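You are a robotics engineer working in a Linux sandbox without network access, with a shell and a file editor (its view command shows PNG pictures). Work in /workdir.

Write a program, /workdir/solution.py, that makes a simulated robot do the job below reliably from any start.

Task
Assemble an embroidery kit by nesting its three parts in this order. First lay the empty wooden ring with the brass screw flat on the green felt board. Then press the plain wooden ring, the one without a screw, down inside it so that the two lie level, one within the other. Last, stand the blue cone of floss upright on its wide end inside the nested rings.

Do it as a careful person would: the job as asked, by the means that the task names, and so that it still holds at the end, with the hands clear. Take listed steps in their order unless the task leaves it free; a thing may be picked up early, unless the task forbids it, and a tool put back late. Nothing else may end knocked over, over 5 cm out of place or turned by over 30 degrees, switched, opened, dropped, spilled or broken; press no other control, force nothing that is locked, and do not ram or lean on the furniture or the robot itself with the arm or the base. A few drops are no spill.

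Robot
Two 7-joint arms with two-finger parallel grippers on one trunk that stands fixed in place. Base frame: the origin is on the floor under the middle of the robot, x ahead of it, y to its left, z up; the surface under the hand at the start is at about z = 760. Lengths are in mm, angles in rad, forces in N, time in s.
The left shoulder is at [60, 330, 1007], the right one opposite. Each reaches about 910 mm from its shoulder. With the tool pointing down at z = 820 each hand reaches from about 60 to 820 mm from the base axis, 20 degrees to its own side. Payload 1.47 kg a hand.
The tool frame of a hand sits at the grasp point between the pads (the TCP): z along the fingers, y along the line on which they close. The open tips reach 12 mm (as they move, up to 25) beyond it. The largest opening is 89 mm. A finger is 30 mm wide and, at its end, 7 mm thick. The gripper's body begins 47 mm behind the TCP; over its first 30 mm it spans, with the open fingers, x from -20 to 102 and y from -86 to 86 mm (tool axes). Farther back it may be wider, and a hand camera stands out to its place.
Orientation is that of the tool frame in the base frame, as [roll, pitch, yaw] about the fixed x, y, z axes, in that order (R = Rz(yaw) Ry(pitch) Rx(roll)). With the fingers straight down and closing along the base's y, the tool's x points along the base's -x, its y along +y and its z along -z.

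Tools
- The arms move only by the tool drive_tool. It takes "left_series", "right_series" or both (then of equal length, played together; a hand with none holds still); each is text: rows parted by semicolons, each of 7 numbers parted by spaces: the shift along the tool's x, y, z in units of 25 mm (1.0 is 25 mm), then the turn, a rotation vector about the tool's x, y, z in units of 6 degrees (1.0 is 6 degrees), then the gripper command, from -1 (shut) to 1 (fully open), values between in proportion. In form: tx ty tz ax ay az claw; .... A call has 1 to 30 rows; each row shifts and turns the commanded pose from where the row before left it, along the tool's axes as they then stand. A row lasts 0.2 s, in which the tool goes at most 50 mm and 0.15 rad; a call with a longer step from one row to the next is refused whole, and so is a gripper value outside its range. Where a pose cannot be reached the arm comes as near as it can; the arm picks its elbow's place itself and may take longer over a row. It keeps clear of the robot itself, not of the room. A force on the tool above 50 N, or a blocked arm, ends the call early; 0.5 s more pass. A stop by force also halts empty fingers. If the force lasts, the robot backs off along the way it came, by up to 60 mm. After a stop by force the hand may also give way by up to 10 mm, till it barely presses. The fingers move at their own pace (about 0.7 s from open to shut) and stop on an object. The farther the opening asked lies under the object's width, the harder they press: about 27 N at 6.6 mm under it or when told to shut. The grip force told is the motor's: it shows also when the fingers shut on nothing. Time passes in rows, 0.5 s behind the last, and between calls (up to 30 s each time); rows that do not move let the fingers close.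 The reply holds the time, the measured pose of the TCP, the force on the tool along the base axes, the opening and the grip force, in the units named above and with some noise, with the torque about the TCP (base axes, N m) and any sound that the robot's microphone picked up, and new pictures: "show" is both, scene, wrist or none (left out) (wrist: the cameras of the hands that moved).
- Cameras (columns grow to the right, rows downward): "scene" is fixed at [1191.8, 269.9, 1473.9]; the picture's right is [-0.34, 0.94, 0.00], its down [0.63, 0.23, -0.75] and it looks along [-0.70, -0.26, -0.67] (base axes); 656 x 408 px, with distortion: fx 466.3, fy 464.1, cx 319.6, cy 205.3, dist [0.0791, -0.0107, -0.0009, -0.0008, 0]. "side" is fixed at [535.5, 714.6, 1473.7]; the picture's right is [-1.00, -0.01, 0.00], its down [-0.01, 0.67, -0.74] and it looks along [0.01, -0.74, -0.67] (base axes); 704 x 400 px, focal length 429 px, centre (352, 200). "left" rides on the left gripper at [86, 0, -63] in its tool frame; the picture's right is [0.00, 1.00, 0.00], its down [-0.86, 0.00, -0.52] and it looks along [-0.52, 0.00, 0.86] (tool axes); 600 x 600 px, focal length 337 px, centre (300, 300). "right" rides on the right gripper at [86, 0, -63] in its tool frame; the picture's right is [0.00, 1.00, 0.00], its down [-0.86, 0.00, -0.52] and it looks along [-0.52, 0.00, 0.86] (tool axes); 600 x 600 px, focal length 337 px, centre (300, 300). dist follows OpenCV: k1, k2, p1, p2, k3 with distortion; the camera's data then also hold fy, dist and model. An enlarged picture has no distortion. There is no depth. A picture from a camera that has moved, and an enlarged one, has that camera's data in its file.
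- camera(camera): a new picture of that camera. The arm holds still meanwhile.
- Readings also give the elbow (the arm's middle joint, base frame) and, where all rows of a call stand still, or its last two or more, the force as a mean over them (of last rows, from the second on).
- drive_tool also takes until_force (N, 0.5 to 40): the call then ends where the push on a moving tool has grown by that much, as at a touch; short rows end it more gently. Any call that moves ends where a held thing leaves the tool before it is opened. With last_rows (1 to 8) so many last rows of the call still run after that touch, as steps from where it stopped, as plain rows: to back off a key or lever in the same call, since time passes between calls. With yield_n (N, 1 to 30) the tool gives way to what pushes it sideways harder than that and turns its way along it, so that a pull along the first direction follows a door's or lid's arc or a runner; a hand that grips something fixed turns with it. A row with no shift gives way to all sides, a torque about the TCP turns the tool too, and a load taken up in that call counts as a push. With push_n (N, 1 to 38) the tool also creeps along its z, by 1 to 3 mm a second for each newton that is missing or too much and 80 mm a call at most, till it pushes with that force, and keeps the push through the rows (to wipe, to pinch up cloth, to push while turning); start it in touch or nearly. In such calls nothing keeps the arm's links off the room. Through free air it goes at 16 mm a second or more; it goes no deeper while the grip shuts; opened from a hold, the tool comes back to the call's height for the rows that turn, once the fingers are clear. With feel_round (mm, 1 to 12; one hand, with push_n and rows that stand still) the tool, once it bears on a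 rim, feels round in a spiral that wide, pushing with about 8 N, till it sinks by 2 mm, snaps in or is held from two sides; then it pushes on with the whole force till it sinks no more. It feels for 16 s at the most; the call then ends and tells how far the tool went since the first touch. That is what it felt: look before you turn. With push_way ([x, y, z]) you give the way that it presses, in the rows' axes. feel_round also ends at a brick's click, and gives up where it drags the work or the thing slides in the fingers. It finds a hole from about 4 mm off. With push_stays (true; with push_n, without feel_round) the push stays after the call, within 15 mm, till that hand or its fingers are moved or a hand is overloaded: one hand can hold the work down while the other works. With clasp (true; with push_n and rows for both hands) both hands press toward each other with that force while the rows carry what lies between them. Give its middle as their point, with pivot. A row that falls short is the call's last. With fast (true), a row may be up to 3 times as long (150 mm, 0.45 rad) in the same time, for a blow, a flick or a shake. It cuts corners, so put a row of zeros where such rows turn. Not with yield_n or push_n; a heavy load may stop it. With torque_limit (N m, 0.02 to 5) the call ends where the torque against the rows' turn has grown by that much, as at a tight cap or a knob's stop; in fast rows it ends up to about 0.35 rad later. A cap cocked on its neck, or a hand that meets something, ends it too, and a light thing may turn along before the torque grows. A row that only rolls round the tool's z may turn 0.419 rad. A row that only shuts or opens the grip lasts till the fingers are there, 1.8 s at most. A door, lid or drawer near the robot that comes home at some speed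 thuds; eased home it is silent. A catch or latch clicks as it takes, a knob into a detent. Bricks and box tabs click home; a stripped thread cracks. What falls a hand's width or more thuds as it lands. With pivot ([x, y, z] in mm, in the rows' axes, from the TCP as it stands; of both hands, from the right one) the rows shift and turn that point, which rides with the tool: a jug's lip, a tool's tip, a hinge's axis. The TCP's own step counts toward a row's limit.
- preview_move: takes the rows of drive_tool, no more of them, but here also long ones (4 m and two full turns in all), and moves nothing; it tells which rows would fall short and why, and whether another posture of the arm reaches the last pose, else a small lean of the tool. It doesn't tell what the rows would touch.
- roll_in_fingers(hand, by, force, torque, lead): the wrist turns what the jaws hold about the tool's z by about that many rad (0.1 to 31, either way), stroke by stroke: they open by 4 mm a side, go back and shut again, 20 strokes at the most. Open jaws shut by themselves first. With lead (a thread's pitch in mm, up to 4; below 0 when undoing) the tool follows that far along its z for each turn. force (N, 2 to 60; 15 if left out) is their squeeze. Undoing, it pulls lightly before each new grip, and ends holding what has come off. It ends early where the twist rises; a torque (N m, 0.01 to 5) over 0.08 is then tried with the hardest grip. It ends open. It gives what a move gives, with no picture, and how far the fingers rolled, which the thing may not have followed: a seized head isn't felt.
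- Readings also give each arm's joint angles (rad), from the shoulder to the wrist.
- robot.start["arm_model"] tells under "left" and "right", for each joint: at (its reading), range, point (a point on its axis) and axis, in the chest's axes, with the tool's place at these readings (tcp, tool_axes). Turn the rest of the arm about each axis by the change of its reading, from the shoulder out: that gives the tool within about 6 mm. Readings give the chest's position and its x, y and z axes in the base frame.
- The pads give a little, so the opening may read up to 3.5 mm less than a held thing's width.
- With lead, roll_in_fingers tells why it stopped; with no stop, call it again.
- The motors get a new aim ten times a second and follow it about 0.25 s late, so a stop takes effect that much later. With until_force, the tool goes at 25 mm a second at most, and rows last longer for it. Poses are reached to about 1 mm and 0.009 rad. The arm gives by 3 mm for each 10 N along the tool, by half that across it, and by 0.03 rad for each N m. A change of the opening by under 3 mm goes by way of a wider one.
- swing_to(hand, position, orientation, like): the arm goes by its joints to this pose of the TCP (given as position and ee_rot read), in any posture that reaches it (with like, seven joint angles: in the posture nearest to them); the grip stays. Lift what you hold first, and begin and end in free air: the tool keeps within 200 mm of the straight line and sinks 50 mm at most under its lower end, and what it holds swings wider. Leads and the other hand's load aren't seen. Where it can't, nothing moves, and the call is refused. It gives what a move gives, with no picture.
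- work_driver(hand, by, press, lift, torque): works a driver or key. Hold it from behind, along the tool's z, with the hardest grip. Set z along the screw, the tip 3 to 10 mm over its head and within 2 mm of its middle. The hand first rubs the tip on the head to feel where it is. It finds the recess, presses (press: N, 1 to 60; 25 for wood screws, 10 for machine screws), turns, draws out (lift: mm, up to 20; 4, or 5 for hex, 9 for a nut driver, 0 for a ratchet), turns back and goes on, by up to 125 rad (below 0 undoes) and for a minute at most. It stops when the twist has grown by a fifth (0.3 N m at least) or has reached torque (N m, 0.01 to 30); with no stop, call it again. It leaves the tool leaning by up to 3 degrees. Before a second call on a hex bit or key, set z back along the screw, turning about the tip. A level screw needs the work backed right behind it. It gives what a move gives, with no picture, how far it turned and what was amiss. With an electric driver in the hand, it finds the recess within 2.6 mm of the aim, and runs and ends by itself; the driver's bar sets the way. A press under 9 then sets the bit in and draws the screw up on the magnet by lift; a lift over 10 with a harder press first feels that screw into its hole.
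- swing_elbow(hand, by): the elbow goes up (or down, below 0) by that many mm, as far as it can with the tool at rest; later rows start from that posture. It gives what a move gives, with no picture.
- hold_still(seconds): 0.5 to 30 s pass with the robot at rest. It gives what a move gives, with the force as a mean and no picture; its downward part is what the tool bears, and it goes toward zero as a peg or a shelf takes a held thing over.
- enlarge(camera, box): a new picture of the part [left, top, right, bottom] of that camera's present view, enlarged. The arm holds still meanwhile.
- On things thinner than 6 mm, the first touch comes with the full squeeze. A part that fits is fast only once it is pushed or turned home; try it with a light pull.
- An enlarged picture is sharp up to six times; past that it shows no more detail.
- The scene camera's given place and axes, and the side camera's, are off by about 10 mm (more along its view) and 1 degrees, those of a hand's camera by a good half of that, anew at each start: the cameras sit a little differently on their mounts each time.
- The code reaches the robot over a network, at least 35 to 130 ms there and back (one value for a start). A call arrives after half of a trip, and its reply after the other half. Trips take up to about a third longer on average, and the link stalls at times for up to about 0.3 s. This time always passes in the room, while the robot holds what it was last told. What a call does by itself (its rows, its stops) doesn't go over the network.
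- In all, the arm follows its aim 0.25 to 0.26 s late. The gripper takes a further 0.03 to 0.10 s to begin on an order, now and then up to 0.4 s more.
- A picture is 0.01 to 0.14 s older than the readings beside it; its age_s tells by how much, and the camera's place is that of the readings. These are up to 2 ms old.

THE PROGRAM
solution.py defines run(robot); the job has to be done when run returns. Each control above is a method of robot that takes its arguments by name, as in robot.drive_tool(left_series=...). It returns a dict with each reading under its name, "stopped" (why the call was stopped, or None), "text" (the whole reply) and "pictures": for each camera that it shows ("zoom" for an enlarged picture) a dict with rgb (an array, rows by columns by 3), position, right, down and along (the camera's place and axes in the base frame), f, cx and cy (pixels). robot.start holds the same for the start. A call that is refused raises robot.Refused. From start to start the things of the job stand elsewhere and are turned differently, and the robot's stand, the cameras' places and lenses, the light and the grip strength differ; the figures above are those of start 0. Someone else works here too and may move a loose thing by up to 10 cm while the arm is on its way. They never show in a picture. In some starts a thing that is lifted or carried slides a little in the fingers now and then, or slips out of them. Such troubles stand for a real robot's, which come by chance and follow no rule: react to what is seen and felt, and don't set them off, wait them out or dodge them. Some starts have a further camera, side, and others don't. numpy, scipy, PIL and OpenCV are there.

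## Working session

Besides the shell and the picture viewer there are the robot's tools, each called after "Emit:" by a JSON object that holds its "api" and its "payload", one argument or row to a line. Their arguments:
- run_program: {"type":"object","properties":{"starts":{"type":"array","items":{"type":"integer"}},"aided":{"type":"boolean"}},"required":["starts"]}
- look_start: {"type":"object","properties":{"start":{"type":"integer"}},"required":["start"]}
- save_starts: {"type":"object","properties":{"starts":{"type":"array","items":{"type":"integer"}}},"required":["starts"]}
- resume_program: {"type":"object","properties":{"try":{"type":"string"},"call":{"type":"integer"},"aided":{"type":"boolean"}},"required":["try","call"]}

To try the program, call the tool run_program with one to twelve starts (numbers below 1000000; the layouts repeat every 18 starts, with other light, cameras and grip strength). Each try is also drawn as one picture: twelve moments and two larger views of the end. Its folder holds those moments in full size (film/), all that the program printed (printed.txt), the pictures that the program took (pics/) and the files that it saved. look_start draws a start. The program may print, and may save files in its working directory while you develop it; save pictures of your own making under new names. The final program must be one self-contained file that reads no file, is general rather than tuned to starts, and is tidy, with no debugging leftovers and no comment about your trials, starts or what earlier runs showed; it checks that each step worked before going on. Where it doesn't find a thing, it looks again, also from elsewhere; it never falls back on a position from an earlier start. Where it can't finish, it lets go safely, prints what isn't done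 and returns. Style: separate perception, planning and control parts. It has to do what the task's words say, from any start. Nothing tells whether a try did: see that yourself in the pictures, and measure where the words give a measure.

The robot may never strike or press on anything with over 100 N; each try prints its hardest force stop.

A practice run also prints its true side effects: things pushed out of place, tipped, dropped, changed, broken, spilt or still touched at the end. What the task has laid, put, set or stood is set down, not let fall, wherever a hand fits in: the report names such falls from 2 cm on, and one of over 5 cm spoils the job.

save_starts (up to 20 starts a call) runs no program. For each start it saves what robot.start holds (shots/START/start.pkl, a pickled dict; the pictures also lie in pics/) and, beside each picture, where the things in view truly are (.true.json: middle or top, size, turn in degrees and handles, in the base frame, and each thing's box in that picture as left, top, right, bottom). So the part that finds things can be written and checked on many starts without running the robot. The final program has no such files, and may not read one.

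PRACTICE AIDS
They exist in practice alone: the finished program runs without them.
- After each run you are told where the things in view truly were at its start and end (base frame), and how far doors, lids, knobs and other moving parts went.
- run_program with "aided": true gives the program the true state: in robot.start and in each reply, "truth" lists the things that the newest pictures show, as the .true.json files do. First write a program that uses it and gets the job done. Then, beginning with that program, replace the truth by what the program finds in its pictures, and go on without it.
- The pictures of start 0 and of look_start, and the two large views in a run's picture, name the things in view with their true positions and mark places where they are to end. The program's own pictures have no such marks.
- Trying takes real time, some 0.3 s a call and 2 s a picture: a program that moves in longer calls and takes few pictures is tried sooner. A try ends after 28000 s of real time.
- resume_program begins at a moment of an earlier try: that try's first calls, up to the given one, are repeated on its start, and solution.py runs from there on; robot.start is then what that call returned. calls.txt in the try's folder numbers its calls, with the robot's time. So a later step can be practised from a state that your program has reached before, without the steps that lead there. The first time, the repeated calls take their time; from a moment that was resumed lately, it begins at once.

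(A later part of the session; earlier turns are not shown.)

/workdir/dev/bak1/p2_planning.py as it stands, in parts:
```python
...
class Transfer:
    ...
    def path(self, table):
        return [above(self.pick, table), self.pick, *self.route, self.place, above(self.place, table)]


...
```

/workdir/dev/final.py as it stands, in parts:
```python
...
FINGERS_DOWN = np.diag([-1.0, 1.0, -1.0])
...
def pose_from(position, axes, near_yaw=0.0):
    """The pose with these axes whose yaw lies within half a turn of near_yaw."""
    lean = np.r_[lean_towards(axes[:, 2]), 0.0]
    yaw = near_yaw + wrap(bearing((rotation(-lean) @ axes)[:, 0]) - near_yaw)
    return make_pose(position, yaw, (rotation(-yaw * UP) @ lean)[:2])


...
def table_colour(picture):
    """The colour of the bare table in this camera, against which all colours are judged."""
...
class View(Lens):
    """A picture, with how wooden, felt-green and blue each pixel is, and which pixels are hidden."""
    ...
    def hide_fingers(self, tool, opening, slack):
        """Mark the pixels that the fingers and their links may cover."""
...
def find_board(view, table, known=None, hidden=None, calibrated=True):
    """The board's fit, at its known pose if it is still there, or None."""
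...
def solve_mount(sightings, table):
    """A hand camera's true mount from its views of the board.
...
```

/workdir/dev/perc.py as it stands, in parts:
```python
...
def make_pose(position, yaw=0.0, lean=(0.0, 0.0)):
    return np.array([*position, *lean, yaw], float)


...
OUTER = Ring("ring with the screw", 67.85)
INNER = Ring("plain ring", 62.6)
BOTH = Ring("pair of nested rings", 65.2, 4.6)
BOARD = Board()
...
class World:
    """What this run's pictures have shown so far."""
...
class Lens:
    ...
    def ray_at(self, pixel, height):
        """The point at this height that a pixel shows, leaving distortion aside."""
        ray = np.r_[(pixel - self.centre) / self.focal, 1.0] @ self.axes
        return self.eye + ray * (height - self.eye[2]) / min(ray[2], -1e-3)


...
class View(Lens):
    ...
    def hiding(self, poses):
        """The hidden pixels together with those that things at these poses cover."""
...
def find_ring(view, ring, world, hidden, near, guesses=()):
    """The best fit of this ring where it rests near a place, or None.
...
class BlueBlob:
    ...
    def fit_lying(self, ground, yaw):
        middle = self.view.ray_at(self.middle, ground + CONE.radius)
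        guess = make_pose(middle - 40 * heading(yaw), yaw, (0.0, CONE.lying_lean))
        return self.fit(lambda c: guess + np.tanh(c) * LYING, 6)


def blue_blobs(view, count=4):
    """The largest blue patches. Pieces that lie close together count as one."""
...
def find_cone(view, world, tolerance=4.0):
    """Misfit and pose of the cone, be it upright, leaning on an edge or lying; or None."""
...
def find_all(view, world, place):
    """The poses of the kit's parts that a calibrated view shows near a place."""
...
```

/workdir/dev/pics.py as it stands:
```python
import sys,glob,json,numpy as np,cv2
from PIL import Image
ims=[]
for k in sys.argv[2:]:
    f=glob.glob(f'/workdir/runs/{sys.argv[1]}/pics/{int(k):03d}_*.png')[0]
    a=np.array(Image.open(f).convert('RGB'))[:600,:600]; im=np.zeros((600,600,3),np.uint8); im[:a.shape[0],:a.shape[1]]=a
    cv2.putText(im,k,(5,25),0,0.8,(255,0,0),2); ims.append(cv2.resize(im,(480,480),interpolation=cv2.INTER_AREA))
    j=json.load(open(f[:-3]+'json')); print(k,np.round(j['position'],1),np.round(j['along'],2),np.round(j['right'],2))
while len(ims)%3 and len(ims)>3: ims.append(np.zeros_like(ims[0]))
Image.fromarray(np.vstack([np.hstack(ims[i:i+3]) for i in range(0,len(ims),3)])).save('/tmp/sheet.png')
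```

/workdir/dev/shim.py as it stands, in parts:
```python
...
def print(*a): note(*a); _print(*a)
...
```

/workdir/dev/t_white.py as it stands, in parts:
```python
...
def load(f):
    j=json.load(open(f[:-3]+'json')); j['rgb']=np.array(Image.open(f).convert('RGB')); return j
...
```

```bash
cd /workdir; sed -n 176,260p runs/038_start404/calls.txt | tr '\n' ';'; echo; ls runs/038_start404/pics | grep png | sort -n | sed -n 30,80p | tr '\n' ' '
```

```text
176 304.5 s drive_tool;177 306.7 s drive_tool;178 309.7 s drive_tool;179 311.5 s drive_tool;180 313.8 s drive_tool;181 313.9 s preview_move;182 313.9 s preview_move;183 314.0 s preview_move;184 314.0 s preview_move;185 314.1 s preview_move;186 314.1 s preview_move;187 314.1 s preview_move;188 314.2 s preview_move;189 314.2 s preview_move;190 314.3 s preview_move;191 314.3 s preview_move;192 317.5 s drive_tool;193 317.6 s camera;194 324.2 s drive_tool;195 324.3 s camera;196 324.4 s camera;197 325.0 s preview_move;198 329.4 s drive_tool;199 329.4 s camera;200 332.4 s preview_move;201 334.6 s drive_tool;202 334.6 s camera;203 338.6 s preview_move;204 340.9 s drive_tool;205 341.0 s camera;206 343.9 s preview_move;207 346.2 s drive_tool;208 346.3 s camera;209 352.0 s drive_tool;210 352.1 s camera;211 352.2 s camera;212 352.9 s preview_move;213 357.5 s drive_tool;214 357.5 s camera;215 359.8 s preview_move;216 363.2 s drive_tool;217 363.2 s camera;218 365.3 s preview_move;219 367.7 s drive_tool;220 367.7 s camera;221 369.0 s drive_tool;222 375.6 s drive_tool;223 376.9 s drive_tool;224 379.1 s drive_tool;225 379.1 s camera;226 380.4 s drive_tool;227 383.8 s drive_tool;228 386.5 s drive_tool;229 388.7 s drive_tool;230 390.4 s drive_tool;231 390.4 s preview_move;232 393.0 s drive_tool;233 393.0 s camera;234 395.3 s preview_move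;235 397.1 s drive_tool;236 397.3 s camera;237 403.7 s drive_tool;238 403.7 s camera;239 403.8 s camera;240 404.3 s preview_move;241 409.5 s drive_tool;242 409.5 s camera;243 411.3 s preview_move;244 416.2 s drive_tool;245 416.3 s camera;246 417.7 s preview_move;247 421.6 s drive_tool;248 421.7 s camera;249 428.5 s drive_tool;250 428.6 s preview_move;251 433.0 s drive_tool;252 433.0 s camera;253 437.5 s drive_tool;254 437.6 s preview_move;255 440.6 s drive_tool;256 440.6 s camera;257 440.9 s preview_move;258 443.8 s drive_tool;259 443.9 s camera;260 446.6 s drive_tool;
124_right.png 128_right.png 132_right.png 141_right.png 145_right.png 148_right.png 153_right.png 162_right.png 165_right.png 169_right.png 173_right.png 179_right.png 184_right.png 186_right.png 196_right.png 226_right.png 228_scene.png 229_side.png 232_right.png 235_right.png 238_right.png 242_right.png 244_scene.png 245_side.png 248_right.png 251_right.png 254_right.png 260_right.png 268_right.png 272_right.png 274_scene.png 275_side.png 278_left.png 281_left.png 284_left.png 289_right.png 293_left.png 296_left.png 300_right.png 304_right.png 308_left.png 312_left.png 315_left.png 320_right.png 323_right.png 326_right.png 328_scene.png 329_side.png 332_right.png 336_left.png 339_left.png 
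```

```bash
cd /workdir; python3 dev/pics.py 038_start404 226 228 232 235 238 242 248 251 254 260 268 272
```

```text
226 [ 683.2 -225.3  978.8] [ 0.35  0.53 -0.78] [-0.91  0.37 -0.16]
228 [ 969.  -649.2 1377.8] [-0.58  0.58 -0.57] [0.71 0.71 0.  ]
232 [ 668.2 -272.   941.3] [ 0.39  0.69 -0.6 ] [-0.91  0.38 -0.15]
235 [ 646.9 -381.   979.5] [ 0.37  0.48 -0.79] [-0.9   0.4  -0.17]
238 [ 686.5 -226.7  978.6] [ 0.34  0.53 -0.78] [-0.92  0.37 -0.15]
242 [ 649.3 -382.2  980.3] [ 0.37  0.49 -0.79] [-0.9   0.4  -0.18]
248 [ 671.1 -267.7  941.1] [ 0.4   0.69 -0.6 ] [-0.91  0.39 -0.15]
251 [594.5  78.4 948.6] [ 0.27  0.72 -0.64] [-0.96  0.14 -0.25]
254 [628.5 131.5 890.6] [ 0.33  0.9  -0.3 ] [-0.94  0.34  0.  ]
260 [629.2 132.  851.3] [ 0.33  0.9  -0.3 ] [-0.94  0.34 -0.  ]
268 [ 668.7 -215.7  976.1] [ 0.43  0.48 -0.76] [-0.83  0.54 -0.13]
272 [ 627.8 -195.9  949.2] [ 0.53  0.56 -0.64] [-0.83  0.5  -0.25]
```

View /tmp/sheet.png

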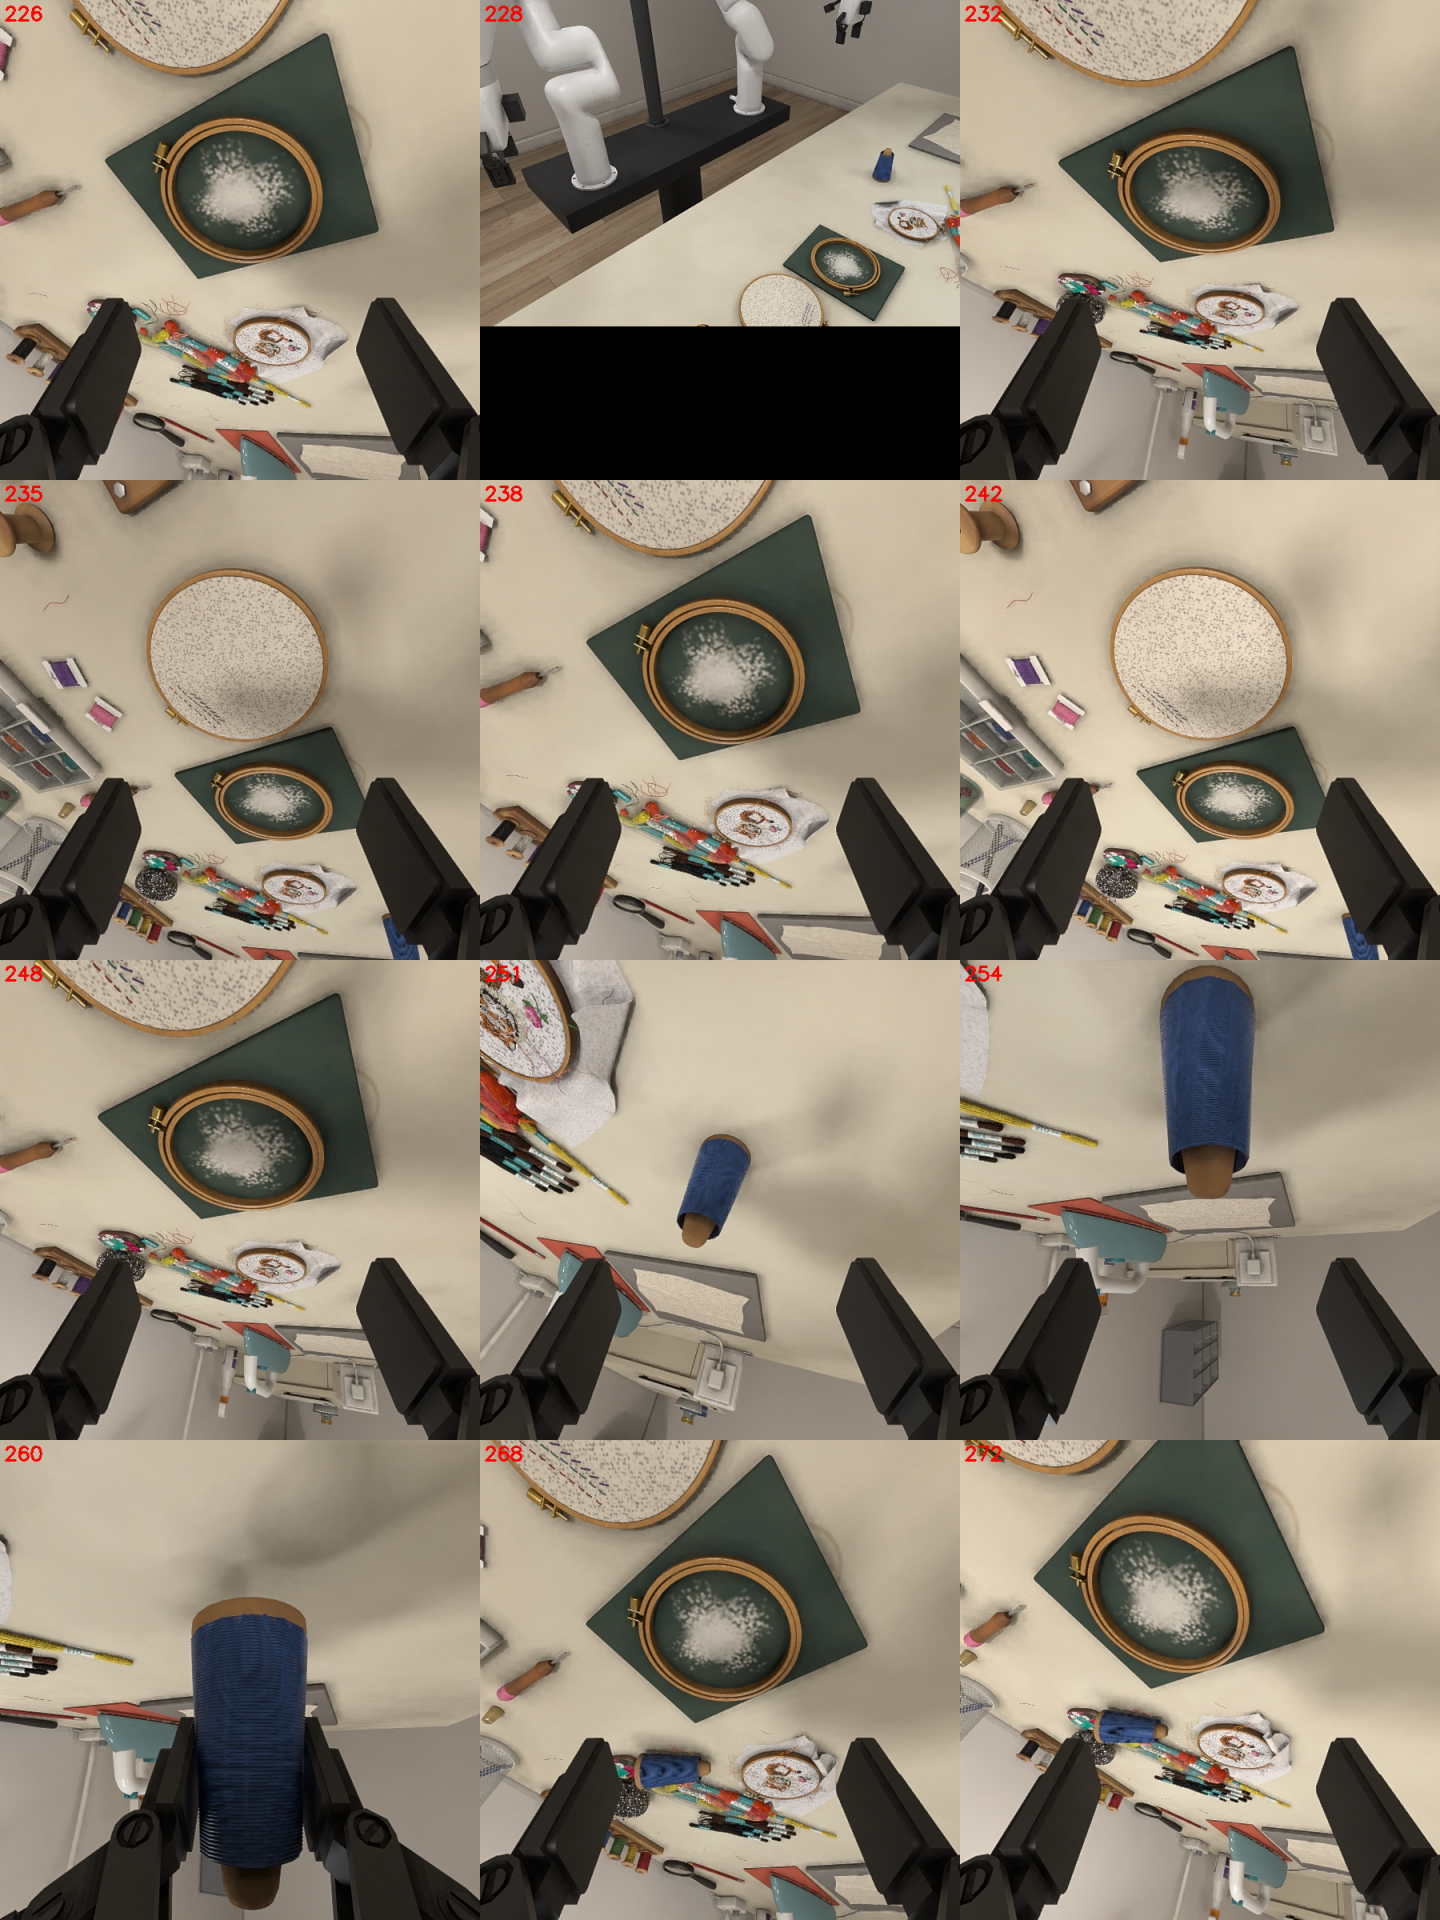

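```bash
cd /workdir; python3 dev/pics.py 038_start404 274 275 278 281 284 289 293 296 300 304 308 312
```

```text
274 [ 969.  -649.2 1377.8] [-0.58  0.58 -0.57] [0.71 0.71 0.  ]
275 [1098.1  427.7 1454.6] [-0.67 -0.43 -0.61] [-0.54  0.84  0.  ]
278 [654.7  86.7 993. ] [ 0.31 -0.75 -0.59] [0.94 0.15 0.3 ]
281 [ 698.8  -76.1 1003.3] [ 0.09 -0.16 -0.98] [-0.26 -0.96  0.13]
284 [728.7  50.  944.4] [ 0.   -0.76 -0.65] [ 0.67 -0.48  0.56]
289 [ 455.4 -127.6 1078.2] [ 0.09  0.51 -0.86] [-0.98  0.18 -0.  ]
293 [ 564.   398.5 1077.2] [-0.34 -0.39 -0.86] [ 0.75 -0.66  0.  ]
296 [ 563.1  679.9 1079.1] [-0.33 -0.4  -0.85] [ 0.78 -0.63 -0.  ]
300 [ 453.9 -426.  1079.4] [ 0.1   0.51 -0.86] [-0.98  0.21  0.  ]
304 [ 449.4 -705.3 1079.9] [ 0.13  0.5  -0.86] [-0.97  0.24  0.  ]
308 [ 674.1  153.4 1065.7] [-0.04 -0.54 -0.84] [ 0.67 -0.64  0.38]
312 [ 718.9  402.  1088.1] [-0.16 -0.4  -0.9 ] [ 0.75 -0.64  0.15]
```

View /tmp/sheet.png

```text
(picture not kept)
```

```bash
cd /workdir/dev; cat t_view.py; cat shim.py; cat inj_cone.py; ls
```

```text
import sys; sys.path.insert(0,'/workdir/dev')
import pickle, numpy as np, re
from final import *
np.set_printoptions(precision=2,suppress=True,linewidth=200)
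def load(run):
    start,log=pickle.load(open(f'/workdir/runs/{run}/log.pkl','rb'))
    txt=open(f'/workdir/runs/{run}/notes.txt').read()
    mounts={}
    for k,a,b in re.findall(r'\[(\d+)\] solve_mount \[(.*?)\] \[(.*?)\]',txt):
        mounts[log[int(k)-1][1]['camera']]=np.r_[np.fromstring(a,sep=' '),np.radians(np.fromstring(b,sep=' '))]
    def view(k):
        side,p=list(log[k][2]['pictures'].items())[0]
        v=View(p,table_colour(start['pictures'][side]),mounts[side])
        d=next(r for n,kw,r in log[k::-1] if n=='drive_tool' and side+'_series' in kw)
        v.hide_fingers(measured_pose(d,side),d[side+'_finger_gap'],2.5); return v
    return view,log,txt


# ---- development shim (not part of the final program) ----
import pickle as _pickle, time as _time, traceback as _tb
np.set_printoptions(precision=2, suppress=True, linewidth=200)
_run = run
_LOG, _TEXT = [], []
def note(*a):
    _TEXT.append('[%d] ' % len(_LOG) + ' '.join(str(x) for x in a))
class _Rec:
    def __init__(s, robot): s.r = robot; s.start = robot.start; s.Refused = robot.Refused; s.truth = None
    def __getattr__(s, name):
        def call(**kw):
            try: r = getattr(s.r, name)(**kw)
            except s.Refused as e:
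                _LOG.append((name, kw, ('refused', str(e)))); note('REFUSED', name, e); raise
            _LOG.append((name, kw, r))
            if r.get('truth'): s.truth = r['truth']
            if name == 'preview_move' and 'fall short' in r['text']: note('  preview', r['text'][:170])
            if r.get('stopped') and 'as much as was asked' not in r['stopped']: note('STOPPED', r['stopped'][:200])
            return r
        return call
def _wrap(owner, name, show):
    f = owner[name] if isinstance(owner, dict) else getattr(owner, name)
    def g(*a, **k):
        r = f(*a, **k); t = show(a, r)
        if t: note(name, *t)
        return r
    if isinstance(owner, dict): owner[name] = g
    else: setattr(owner, name, g)
_NAMES = {'felt bead board': 'B', 'outer ring': 'O', 'inner hoop ring': 'I', 'floss cone': 'C'}
def _truth(job):
    return {_NAMES[t['name']]: [int(v) for v in t.get('top', t.get('centre'))] + ([t['tilt']] if t.get('tilt') else []) for t in (job.robot.truth or []) if t['name'] in _NAMES and not (t['name'] == 'floss cone' and t['centre'][1] < -380)}
def _p(p): return '(%.1f %.1f %.1f s%.3f)' % (*p[:3], slant(p))
_wrap(globals(), 'solve_mount', lambda a, r: (r[0][:3], np.degrees(r[0][3:]), 'board', r[1], 'misfit %.2f' % r[2], [s[1].matched for s in a[0]]))
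_wrap(Lookout, 'survey', lambda a, r: (a[3].name[:5], [t.name[:5] + _p(p) for t, p in a[0].world.poses.items()], 'screw', a[0].world.screw and round(np.degrees(a[0].world.screw)), _truth(a[0])))
_wrap(Handler, 'plan', lambda a, r: (a[1].side, a[2].name, r and (r.pick, len(r.route), r.path[-2])))
_wrap(Lookout, 'check_grip', lambda a, r: (_p(r), 'off', a[1].grip.offset, 'axis', a[1].grip.axis, 'gap', a[1].opening))
_wrap(Lookout, 'line_up', lambda a, r: ('held', _p(r[0]), 'goal', _p(r[1]), _LAST[-1], _truth(a[0])))
_wrap(Job, 'try_insertion', lambda a, r: (r, 'outer', _p(a[0].world.poses[OUTER]), 'held', _p(a[1].grip.thing(a[1].pose))))
_LAST = []
_wrap(globals(), 'fit_edges', lambda a, r: _LAST.append((r.matched, r.edges.looked_for)))
_wrap(Hand, 'lower', lambda a, r: (a[0].side, r, a[0].pose[:3], 'tips %.1f' % (a[0].pose[2] - tip_reach(a[0].opening))))
_wrap(Hand, 'open_to', lambda a, r: a[1] == 0 and (a[0].side, a[0].opening))
_print = print
def print(*a): note(*a); _print(*a)
def run(robot):
    t0 = _time.process_time()
    try: _run(_Rec(robot))
    except Exception: print('CRASH', _tb.format_exc()[-500:])
    note('cpu %.0f' % (_time.process_time() - t0))
    if type(robot).__name__ != 'Replay':
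        _pickle.dump((robot.start, _LOG), open('log.pkl', 'wb'))
        open('notes.txt', 'w').write('\n'.join(_TEXT) + '\n')

# ---- injected cone topples (dev only) ----
_rng = np.random.default_rng()
_left = [3]
_carry = Handler.carry
def _carry2(self, hand, thing, transfer):
    _carry(self, hand, thing, transfer)
    if thing is CONE and _left[0] > 0:
        _left[0] -= 1
        w = self.world; o = w.poses[OUTER]
        ang = np.sign(hand.arm.shoulder[1]) * _rng.uniform(0.9, 1.7)
        r = _rng.choice([45, 60, 75, 90, 110, 170])
        stop = make_pose([*(o[:3] + r * heading(ang))[:2], w.table + 36], hand.aim[5])
        hand.bring(stop)
        tool = hand.aim.copy()
        if slant(tool) < 0.8 and _rng.random() < 0.7:
            a = _rng.uniform(0, 2 * np.pi); tool[3:5] += 0.5 * np.array([np.cos(a), np.sin(a)])
            if hand.reaches([tool]): hand.move(tool)
        note('INJECT drop at r', r, hand.pose)
        hand.claw = 1.0; hand._drive([hand.aim] * 6); hand.opening = 0.0
        raise Setback('injected drop')
Handler.carry = _carry2
_wrap(globals(), 'find_cone', lambda a, r: ('none',) if r is None else ('%.2f' % r[0], r[1], 'mid', CONE.along(r[1], 48.)))
ATTEMPTS = 16
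att.py
bak1
bak2
base.py
build.sh
colstat.py
e1.py
e2.py
ed.py
final.py
fit0.py
good_020.py
good_024.py
good_038.py
inj_back.py
inj_cone.py
inj_drag.py
inj_place.py
inj_ring.py
inj_swing.py
nt.sh
old_027.py
old_034.py
p0_head.py
p1_perception.py
p2_planning.py
p3_control.py
p4_job.py
perc.py
pics.py
sheet.py
shim.py
t_blue.py
t_cal.py
t_cal2.py
t_cone.py
t_conefit.py
t_cones.py
t_dbg.py
t_dims.py
t_ext.py
t_held.py
t_held2.py
t_hue.py
t_joint.py
t_reach.py
t_rings.py
t_spot.py
t_spot2.py
t_survey.py
t_track.py
t_view.py
t_white.py
```

```bash
cd /workdir/dev; cat > t_404.py <<'EOF'
import sys; sys.path.insert(0,'/workdir/dev')
import glob, json, numpy as np
from PIL import Image
from final import *
np.set_printoptions(precision=2,suppress=True,linewidth=200)
RUN='038_start404'
def pic(k,name='*'):
    f=glob.glob(f'/workdir/runs/{RUN}/pics/{k:03d}_{name}.png')[0]
    p=json.load(open(f[:-3]+'json')); p['rgb']=np.array(Image.open(f).convert('RGB')); return p,f.split('_')[-1][:-4]
whites={n:table_colour(pic(0,n)[0]) for n in ('left','right','scene','side')}
def tool_of(p):
    given=np.array([p['right'],p['down'],p['along']])
    local=np.array([[0,1,0],[-0.857,0,-0.515],[-0.515,0,0.857]])
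    A=given.T@local
    return pose_from(np.array(p['position'])-A@np.array([86,0,-63.]),A@FINGERS_DOWN)
mounts={}
def view(k,opening=89):
    p,n=pic(k); v=View(p,whites[n],mounts.get(n,np.zeros(6)))
    if n in('left','right'): v.hide_fingers(tool_of(p),opening,2.5 if n in mounts else 12)
    return v
def cal(ks):
    s=[(v,find_board(v,760,calibrated=False)) for v in map(view,ks)]
    return solve_mount(s,760)
if __name__=='__main__':
    print(pic(9)[0].keys())
    for ks in ([9,13,21],[13,21,29],[21,24,29],[24,29,37],[278,281,284]):
        try: print(ks,cal(ks))
        except Exception as e: print(ks,e)
EOF
python3 t_404.py; sed -n 1,45p ../runs/038_start404/calls.txt | tr '\n' ';'; sed -n 95,185p p1_perception.py
```

```text
dict_keys(['position', 'right', 'down', 'along', 'f', 'cx', 'cy', 'age_s', 'rgb'])
[9, 13, 21] (array([-103.04,   90.84,   47.07,   -0.18,   -0.56,    0.7 ]), array([719.55, -77.75, 760.  ,   0.  ,   0.  ,   2.56]), np.float64(64.0127441255416))
[13, 21, 29] (array([-7.91, 74.  , 22.47, -0.45,  0.35, -1.11]), array([ 743.6 , -154.1 ,  760.  ,    0.  ,    0.  ,    0.42]), np.float64(43.47750115423213))
[21, 24, 29] (array([-3.68,  2.12,  3.45, -0.  ,  0.  ,  0.  ]), array([ 762.89, -125.86,  760.  ,    0.  ,    0.  ,    1.66]), np.float64(0.3176920537820053))
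[24, 29, 37] (array([-4.7 ,  1.9 ,  3.31, -0.  , -0.  , -0.  ]), array([ 763.01, -126.11,  760.  ,    0.  ,    0.  ,    1.66]), np.float64(0.19840282953042476))
[278, 281, 284] (array([ 0.23, -6.14,  3.98,  0.  , -0.  ,  0.  ]), array([ 763.96, -125.84,  760.  ,    0.  ,    0.  ,    1.66]), np.float64(0.40848747348166803))
1 11.3 s drive_tool;2 15.6 s drive_tool;3 15.7 s camera;4 15.8 s camera;5 19.1 s preview_move;6 23.8 s drive_tool;7 23.9 s camera;8 25.6 s preview_move;9 31.2 s drive_tool;10 31.2 s camera;11 35.2 s drive_tool;12 39.1 s drive_tool;13 41.5 s drive_tool;14 41.5 s preview_move;15 44.7 s drive_tool;16 44.8 s camera;17 46.9 s preview_move;18 48.9 s drive_tool;19 49.0 s camera;20 50.4 s preview_move;21 55.5 s drive_tool;22 55.6 s camera;23 59.4 s drive_tool;24 63.2 s drive_tool;25 65.5 s drive_tool;26 65.6 s preview_move;27 69.0 s drive_tool;28 69.0 s camera;29 70.8 s preview_move;30 72.6 s drive_tool;31 72.7 s camera;32 73.4 s preview_move;33 75.2 s drive_tool;34 75.2 s camera;35 77.2 s preview_move;36 80.3 s drive_tool;37 80.4 s camera;38 82.5 s preview_move;39 84.8 s drive_tool;40 84.9 s camera;41 87.4 s preview_move;42 90.2 s drive_tool;43 92.3 s drive_tool;44 92.4 s camera;45 94.2 s drive_tool;        red, blue, lit = self.hues(1.3)     # the floss is finely striped
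        self.cues["blue"] = ramp(blue + 0.3 * red, 0.12, 0.18) * ramp(-red, 0.0, 0.06) * ramp(lit, 0.06, 0.12)
        self.hidden = np.zeros(red.shape, np.uint8)
        self.hidden[[0, -1], :] = self.hidden[:, [0, -1]] = 1

    def hues(self, blur):
        """How much redder and bluer than green each pixel is, and how bright."""
        colour = cv2.GaussianBlur(self.colour, (0, 0), blur)
        logs = np.log(colour + 0.02)
        return logs[..., 0] - logs[..., 1], logs[..., 2] - logs[..., 1], colour.max(axis=2)

    def sample(self, image, pixels):
        return map_coordinates(image, [pixels[..., 1], pixels[..., 0]], order=1,
                               mode="nearest", output=np.float32)

    def read(self, cue, points, hidden=None):
        """A cue at these points, and whether each of them is in sight."""
        pixels = self.project(points)
        seen = self.sample(self.hidden if hidden is None else hidden, pixels) == 0
        return self.sample(self.cues[cue], pixels) * seen, seen

    def cover(self, mask, points):
        hull = cv2.convexHull(np.round(self.project(points)).astype(np.int32))
        cv2.fillConvexPoly(mask, hull, 1)

    def hide_fingers(self, tool, opening, slack):
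        """Mark the pixels that the fingers and their links may cover."""
        inner, tip = opening / 2, tip_reach(opening)
        sections = [(tip + slack, inner - slack, inner + 7 + slack),
                    (tip - 45, inner - slack, inner + 17 + slack),
                    (-47, -slack if opening < 60 else 20, 88)]
        for sign, pair in itertools.product((1, -1), zip(sections, sections[1:])):
            corners = [(x, sign * y, z) for z, *span in pair for y in span
                       for x in (-16 - slack, 16 + slack)]
            self.cover(self.hidden, tool[:3] + np.array(corners) @ tool_axes(tool).T)
        self.hidden[-40:] = 1

    def hiding(self, poses):
        """The hidden pixels together with those that things at these poses cover."""
        mask = self.hidden.copy()
        for thing, pose in poses.items():
            for piece in thing.pieces(pose):
                self.cover(mask, piece)
        return mask


@dataclass
class Edges:
    """Edges of a shape that were found in one picture."""
    index: np.ndarray
    pixels: np.ndarray
    normals: np.ndarray
    looked_for: int

    def misfit(self, lens, shape, pose):
        points = shape.outline(pose, lens.eye)[0][self.index]
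        return ((lens.project(points) - self.pixels) * self.normals).sum(axis=1)


@dataclass
class Fit:
    pose: np.ndarray
    edges: Edges
    matched: int                            # outline points that lie on an edge

    @property
    def share(self):
        return self.matched / max(self.edges.looked_for, 1)

    def holds(self, least_matched, least_share):
        return self.matched >= least_matched and self.share > least_share


def trace(view, shape, pose, reach, hidden):
    """Look for the shape's edges within reach pixels of where this pose puts them."""
    points, tangents, outward = shape.outline(pose, view.eye)
    start = view.project(points)
    along = view.project(points + 0.1 * tangents) - start
    normals = along[:, ::-1] * [1, -1] / (np.linalg.norm(along, axis=1)[:, None] + 1e-9)
    normals *= np.sign(((view.project(points + 0.1 * outward) - start) * normals).sum(1))[:, None]

    steps = np.arange(-reach - 3, reach + 3.01, 0.25)
    inside = uniform_filter1d(
        view.sample(view.cues[shape.cue], start[:, None] + steps[:, None] * normals[:, None]), 9, axis=1)
    drop = inside[:, 6:-18] - inside[:, 18:-6]
    rough = steps[12 + (drop * (1 - 0.3 * np.abs(steps[12:-12]) / reach)).argmax(axis=1)]

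    # The edge lies where the colour is halfway between that of the shape and its background.
    window = start[:, None] + (rough[:, None] + np.arange(-2, 2.01, 0.25))[..., None] * normals[:, None]
    colours = np.stack([view.sample(view.colour[..., k], window) for k in range(3)], axis=-1)
    colours -= colours[:, -1:]
```

```bash
cd /workdir/dev; cat > t_404b.py <<'EOF'
from t_404 import *
mounts['right']=cal([24,29,37])[0]; mounts['left']=cal([278,281,284])[0]
board=make_pose([763,-126,760],1.66)
ims=[]
for k in (226,232,238,248,268,272,278,281,308):
    v=view(k); w=World(760.0,{BOARD:board, OUTER:make_pose([763,-125,773])})
    print('---',k)
    near=np.array([763,-125,773.])
    for sh in (OUTER,BOTH):
        f=find_ring(v,sh,w,v.hidden,near,[w.poses[OUTER]]); print(sh.name,f and (f.pose,f.matched,round(f.share,2)))
    o=w.poses[OUTER]
    f=find_ring(v,INNER,w,v.hidden|v.hiding({OUTER:o}),near,[o]); print('inner',f and (f.pose,f.matched,round(f.share,2)))
    f=find_ring(v,OUTER,w,v.hidden|v.hiding({INNER:o}),near,[o]); print('outer again',f and (f.pose,f.matched,round(f.share,2)))
    print({t.name:p for t,p in find_all(v,w,near).items()})
    for b in blue_blobs(v):
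        print('blob',b.middle,round(b.size),b.free.mean(),v.ray_at(b.middle,800), min(b.fit_lying(760,y)[0] for y in np.arange(6)*np.pi/3))
    print('cone',find_cone(v,w,99))
    im=v.picture['rgb'].copy(); im[v.cues['blue']>0.5]=(255,0,255); im[v.hidden>0]//=2
    im2=(np.dstack([v.cues['wood']]*3)*255).astype(np.uint8)
    ims.append(im)
Image.fromarray(np.vstack([np.hstack(ims[i:i+3]) for i in range(0,9,3)])).resize((1350,1350)).save('/tmp/sheet.png')
EOF
python3 t_404b.py
```

```text
--- 226
ring with the screw (array([ 732.51, -291.65,  779.92,    0.02,   -0.24,    0.  ]), 80, 0.83)
pair of nested rings (array([ 763.61, -125.27,  773.27,   -0.  ,   -0.  ,    0.  ]), 224, 0.78)
inner (array([ 763.24, -125.4 ,  773.6 ,   -0.  ,    0.  ,    0.  ]), 127, 1.0)
outer again (array([ 764.73, -124.66,  773.22,   -0.01,    0.01,    0.  ]), 120, 0.83)
{'felt board': array([ 763.01, -126.3 ,  760.  ,    0.  ,    0.  ,    1.66]), 'ring with the screw': array([ 732.51, -291.65,  779.92,    0.02,   -0.24,    0.  ])}
cone None
--- 232
ring with the screw (array([ 764.88, -124.92,  772.75,   -0.01,   -0.  ,    0.  ]), 133, 0.46)
pair of nested rings (array([ 764.21, -124.99,  773.16,   -0.  ,   -0.  ,    0.  ]), 259, 0.9)
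inner (array([ 763.72, -125.25,  773.69,    0.  ,    0.  ,    0.  ]), 90, 1.0)
outer again (array([ 764.8 , -124.82,  773.19,    0.  ,    0.  ,    0.  ]), 103, 0.82)
{'felt board': array([ 763.21, -125.61,  760.  ,    0.  ,    0.  ,    1.66]), 'ring with the screw': array([ 764.8 , -124.82,  773.19,    0.  ,    0.  ,    0.  ]), 'plain ring': array([ 763.71, -125.22,  773.55,    0.  ,    0.  ,    0.  ])}
cone None
--- 238
ring with the screw (array([ 732.99, -291.81,  779.92,    0.03,   -0.24,    0.  ]), 81, 0.84)
pair of nested rings (array([ 763.93, -125.47,  773.32,   -0.  ,   -0.  ,    0.  ]), 223, 0.77)
inner (array([ 763.58, -125.57,  773.53,   -0.01,    0.01,    0.  ]), 134, 1.0)
outer again (array([ 765.1 , -124.67,  772.91,   -0.01,    0.01,    0.  ]), 117, 0.85)
{'felt board': array([ 763.38, -126.38,  760.  ,    0.  ,    0.  ,    1.66]), 'ring with the screw': array([ 732.99, -291.81,  779.92,    0.03,   -0.24,    0.  ])}
cone None
--- 248
ring with the screw (array([ 764.9 , -124.94,  772.86,   -0.01,    0.  ,    0.  ]), 126, 0.44)
pair of nested rings (array([ 764.37, -124.9 ,  773.  ,   -0.  ,   -0.  ,    0.  ]), 256, 0.89)
inner (array([ 763.93, -125.13,  773.39,    0.  ,    0.  ,    0.  ]), 93, 1.0)
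outer again (array([ 764.93, -124.81,  773.07,    0.  ,    0.  ,    0.  ]), 108, 0.88)
{'felt board': array([ 763.34, -125.6 ,  760.  ,    0.  ,    0.  ,    1.66]), 'ring with the screw': array([ 764.94, -124.81,  773.08,    0.  ,    0.  ,    0.  ]), 'plain ring': array([ 763.92, -125.11,  773.27,    0.  ,    0.  ,    0.  ])}
cone None
--- 268
ring with the screw (array([ 765.21, -125.04,  773.05,   -0.01,    0.01,    0.  ]), 127, 0.44)
pair of nested rings (array([ 764.  , -125.58,  773.08,   -0.  ,   -0.  ,    0.  ]), 229, 0.8)
inner (array([ 763.62, -125.68,  773.39,   -0.  ,    0.01,    0.  ]), 129, 1.0)
outer again (array([ 765.19, -125.07,  773.05,   -0.01,    0.01,    0.  ]), 117, 0.87)
{'felt board': array([ 763.29, -126.75,  760.  ,    0.  ,    0.  ,    1.66]), 'ring with the screw': array([ 765.19, -125.07,  773.05,   -0.01,    0.01,    0.  ]), 'plain ring': array([ 763.63, -125.67,  773.38,   -0.  ,    0.01,    0.  ])}
blob [234.91 412.15] 51 1.0 [908.78 -11.28 800.  ] 0.5107996115728063
blob [ 13.75 413.02] 9 0.5833333333333334 [1170.91 -111.2   800.  ] 7.69783857605652
cone (1.2107996115728064, array([967.31,  -6.41, 785.63,   0.  ,   1.65,   2.72]))
--- 272
ring with the screw (array([ 765.65, -125.07,  771.86,    0.  ,   -0.  ,    0.  ]), 118, 0.41)
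pair of nested rings (array([ 764.15, -125.15,  772.85,    0.  ,   -0.  ,    0.  ]), 232, 0.81)
inner (array([ 763.76, -125.21,  773.01,    0.  ,    0.01,    0.  ]), 107, 0.99)
outer again (array([ 765.13, -125.07,  772.61,    0.  ,    0.  ,    0.  ]), 109, 0.8)
{'felt board': array([ 763.82, -126.2 ,  760.  ,    0.  ,    0.  ,    1.66]), 'ring with the screw': array([ 765.11, -125.07,  772.66,    0.  ,    0.  ,    0.  ]), 'plain ring': array([ 763.76, -125.21,  773.  ,    0.  ,    0.01,    0.  ])}
blob [207.44 360.17] 49 0.75 [901.88 -12.85 800.  ] 0.23773299369406523
cone (6.935116258033914, array([908.02,  -4.3 , 760.  ,   0.  ,   0.  ,   0.  ]))
--- 278
ring with the screw (array([ 765.02, -123.68,  772.88,    0.01,   -0.  ,    0.  ]), 137, 0.48)
pair of nested rings (array([ 764.19, -123.54,  773.27,   -0.  ,   -0.01,    0.  ]), 267, 0.93)
inner (array([ 763.74, -123.67,  773.25,   -0.  ,    0.  ,    0.  ]), 55, 0.96)
outer again (array([ 764.84, -123.82,  773.13,   -0.  ,   -0.01,    0.  ]), 67, 0.94)
{'felt board': array([ 763.88, -125.73,  760.  ,    0.  ,    0.  ,    1.66]), 'ring with the screw': array([ 765.07, -123.9 ,  773.01,   -0.  ,   -0.  ,    0.  ]), 'plain ring': array([ 763.83, -123.54,  773.31,   -0.  ,   -0.  ,    0.  ])}
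blob [546.05 119.65] 72 1.0 [917.47  16.67 800.  ] 0.40800922919895705
cone (1.108009229198957, array([968.1 ,  -4.34, 785.34,   0.  ,   1.65,   2.7 ]))
--- 281
ring with the screw (array([ 765.57, -124.75,  773.47,   -0.  ,    0.01,    0.  ]), 134, 0.47)
pair of nested rings (array([ 764.66, -124.76,  774.15,    0.01,    0.  ,    0.  ]), 254, 0.88)
inner (array([ 764.32, -124.85,  773.9 ,    0.01,    0.01,    0.  ]), 123, 1.0)
outer again (array([ 765.58, -124.75,  773.4 ,   -0.  ,    0.  ,    0.  ]), 117, 0.91)
{'felt board': array([ 764.19, -125.72,  760.  ,    0.  ,    0.  ,    1.66]), 'ring with the screw': array([ 765.56, -124.75,  773.4 ,   -0.  ,    0.  ,    0.  ]), 'plain ring': array([ 764.32, -124.85,  773.87,    0.  ,    0.01,    0.  ])}
blob [39.5  46.95] 86 0.4444444444444444 [910.5    2.18 800.  ] 0.144859920099168
cone None
--- 308
ring with the screw (array([ 766.6 , -128.59,  770.56,    0.01,    0.01,    0.  ]), 116, 0.4)
pair of nested rings (array([ 763.65, -124.71,  773.75,   -0.  ,   -0.  ,    0.  ]), 269, 0.93)
inner None
outer again None
{'felt board': array([ 763.24, -126.93,  760.  ,    0.  ,    0.  ,    1.66])}
blob [483.77  49.43] 66 1.0 [924.7   17.14 800.  ] 0.21006021711615805
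blob [580.54 232.22] 10 1.0 [ 963.95 -262.56  800.  ] 19.422052705110616
cone (0.910060217116158, array([966.7 ,  -4.81, 786.17,   0.  ,   1.65,   2.69]))
```

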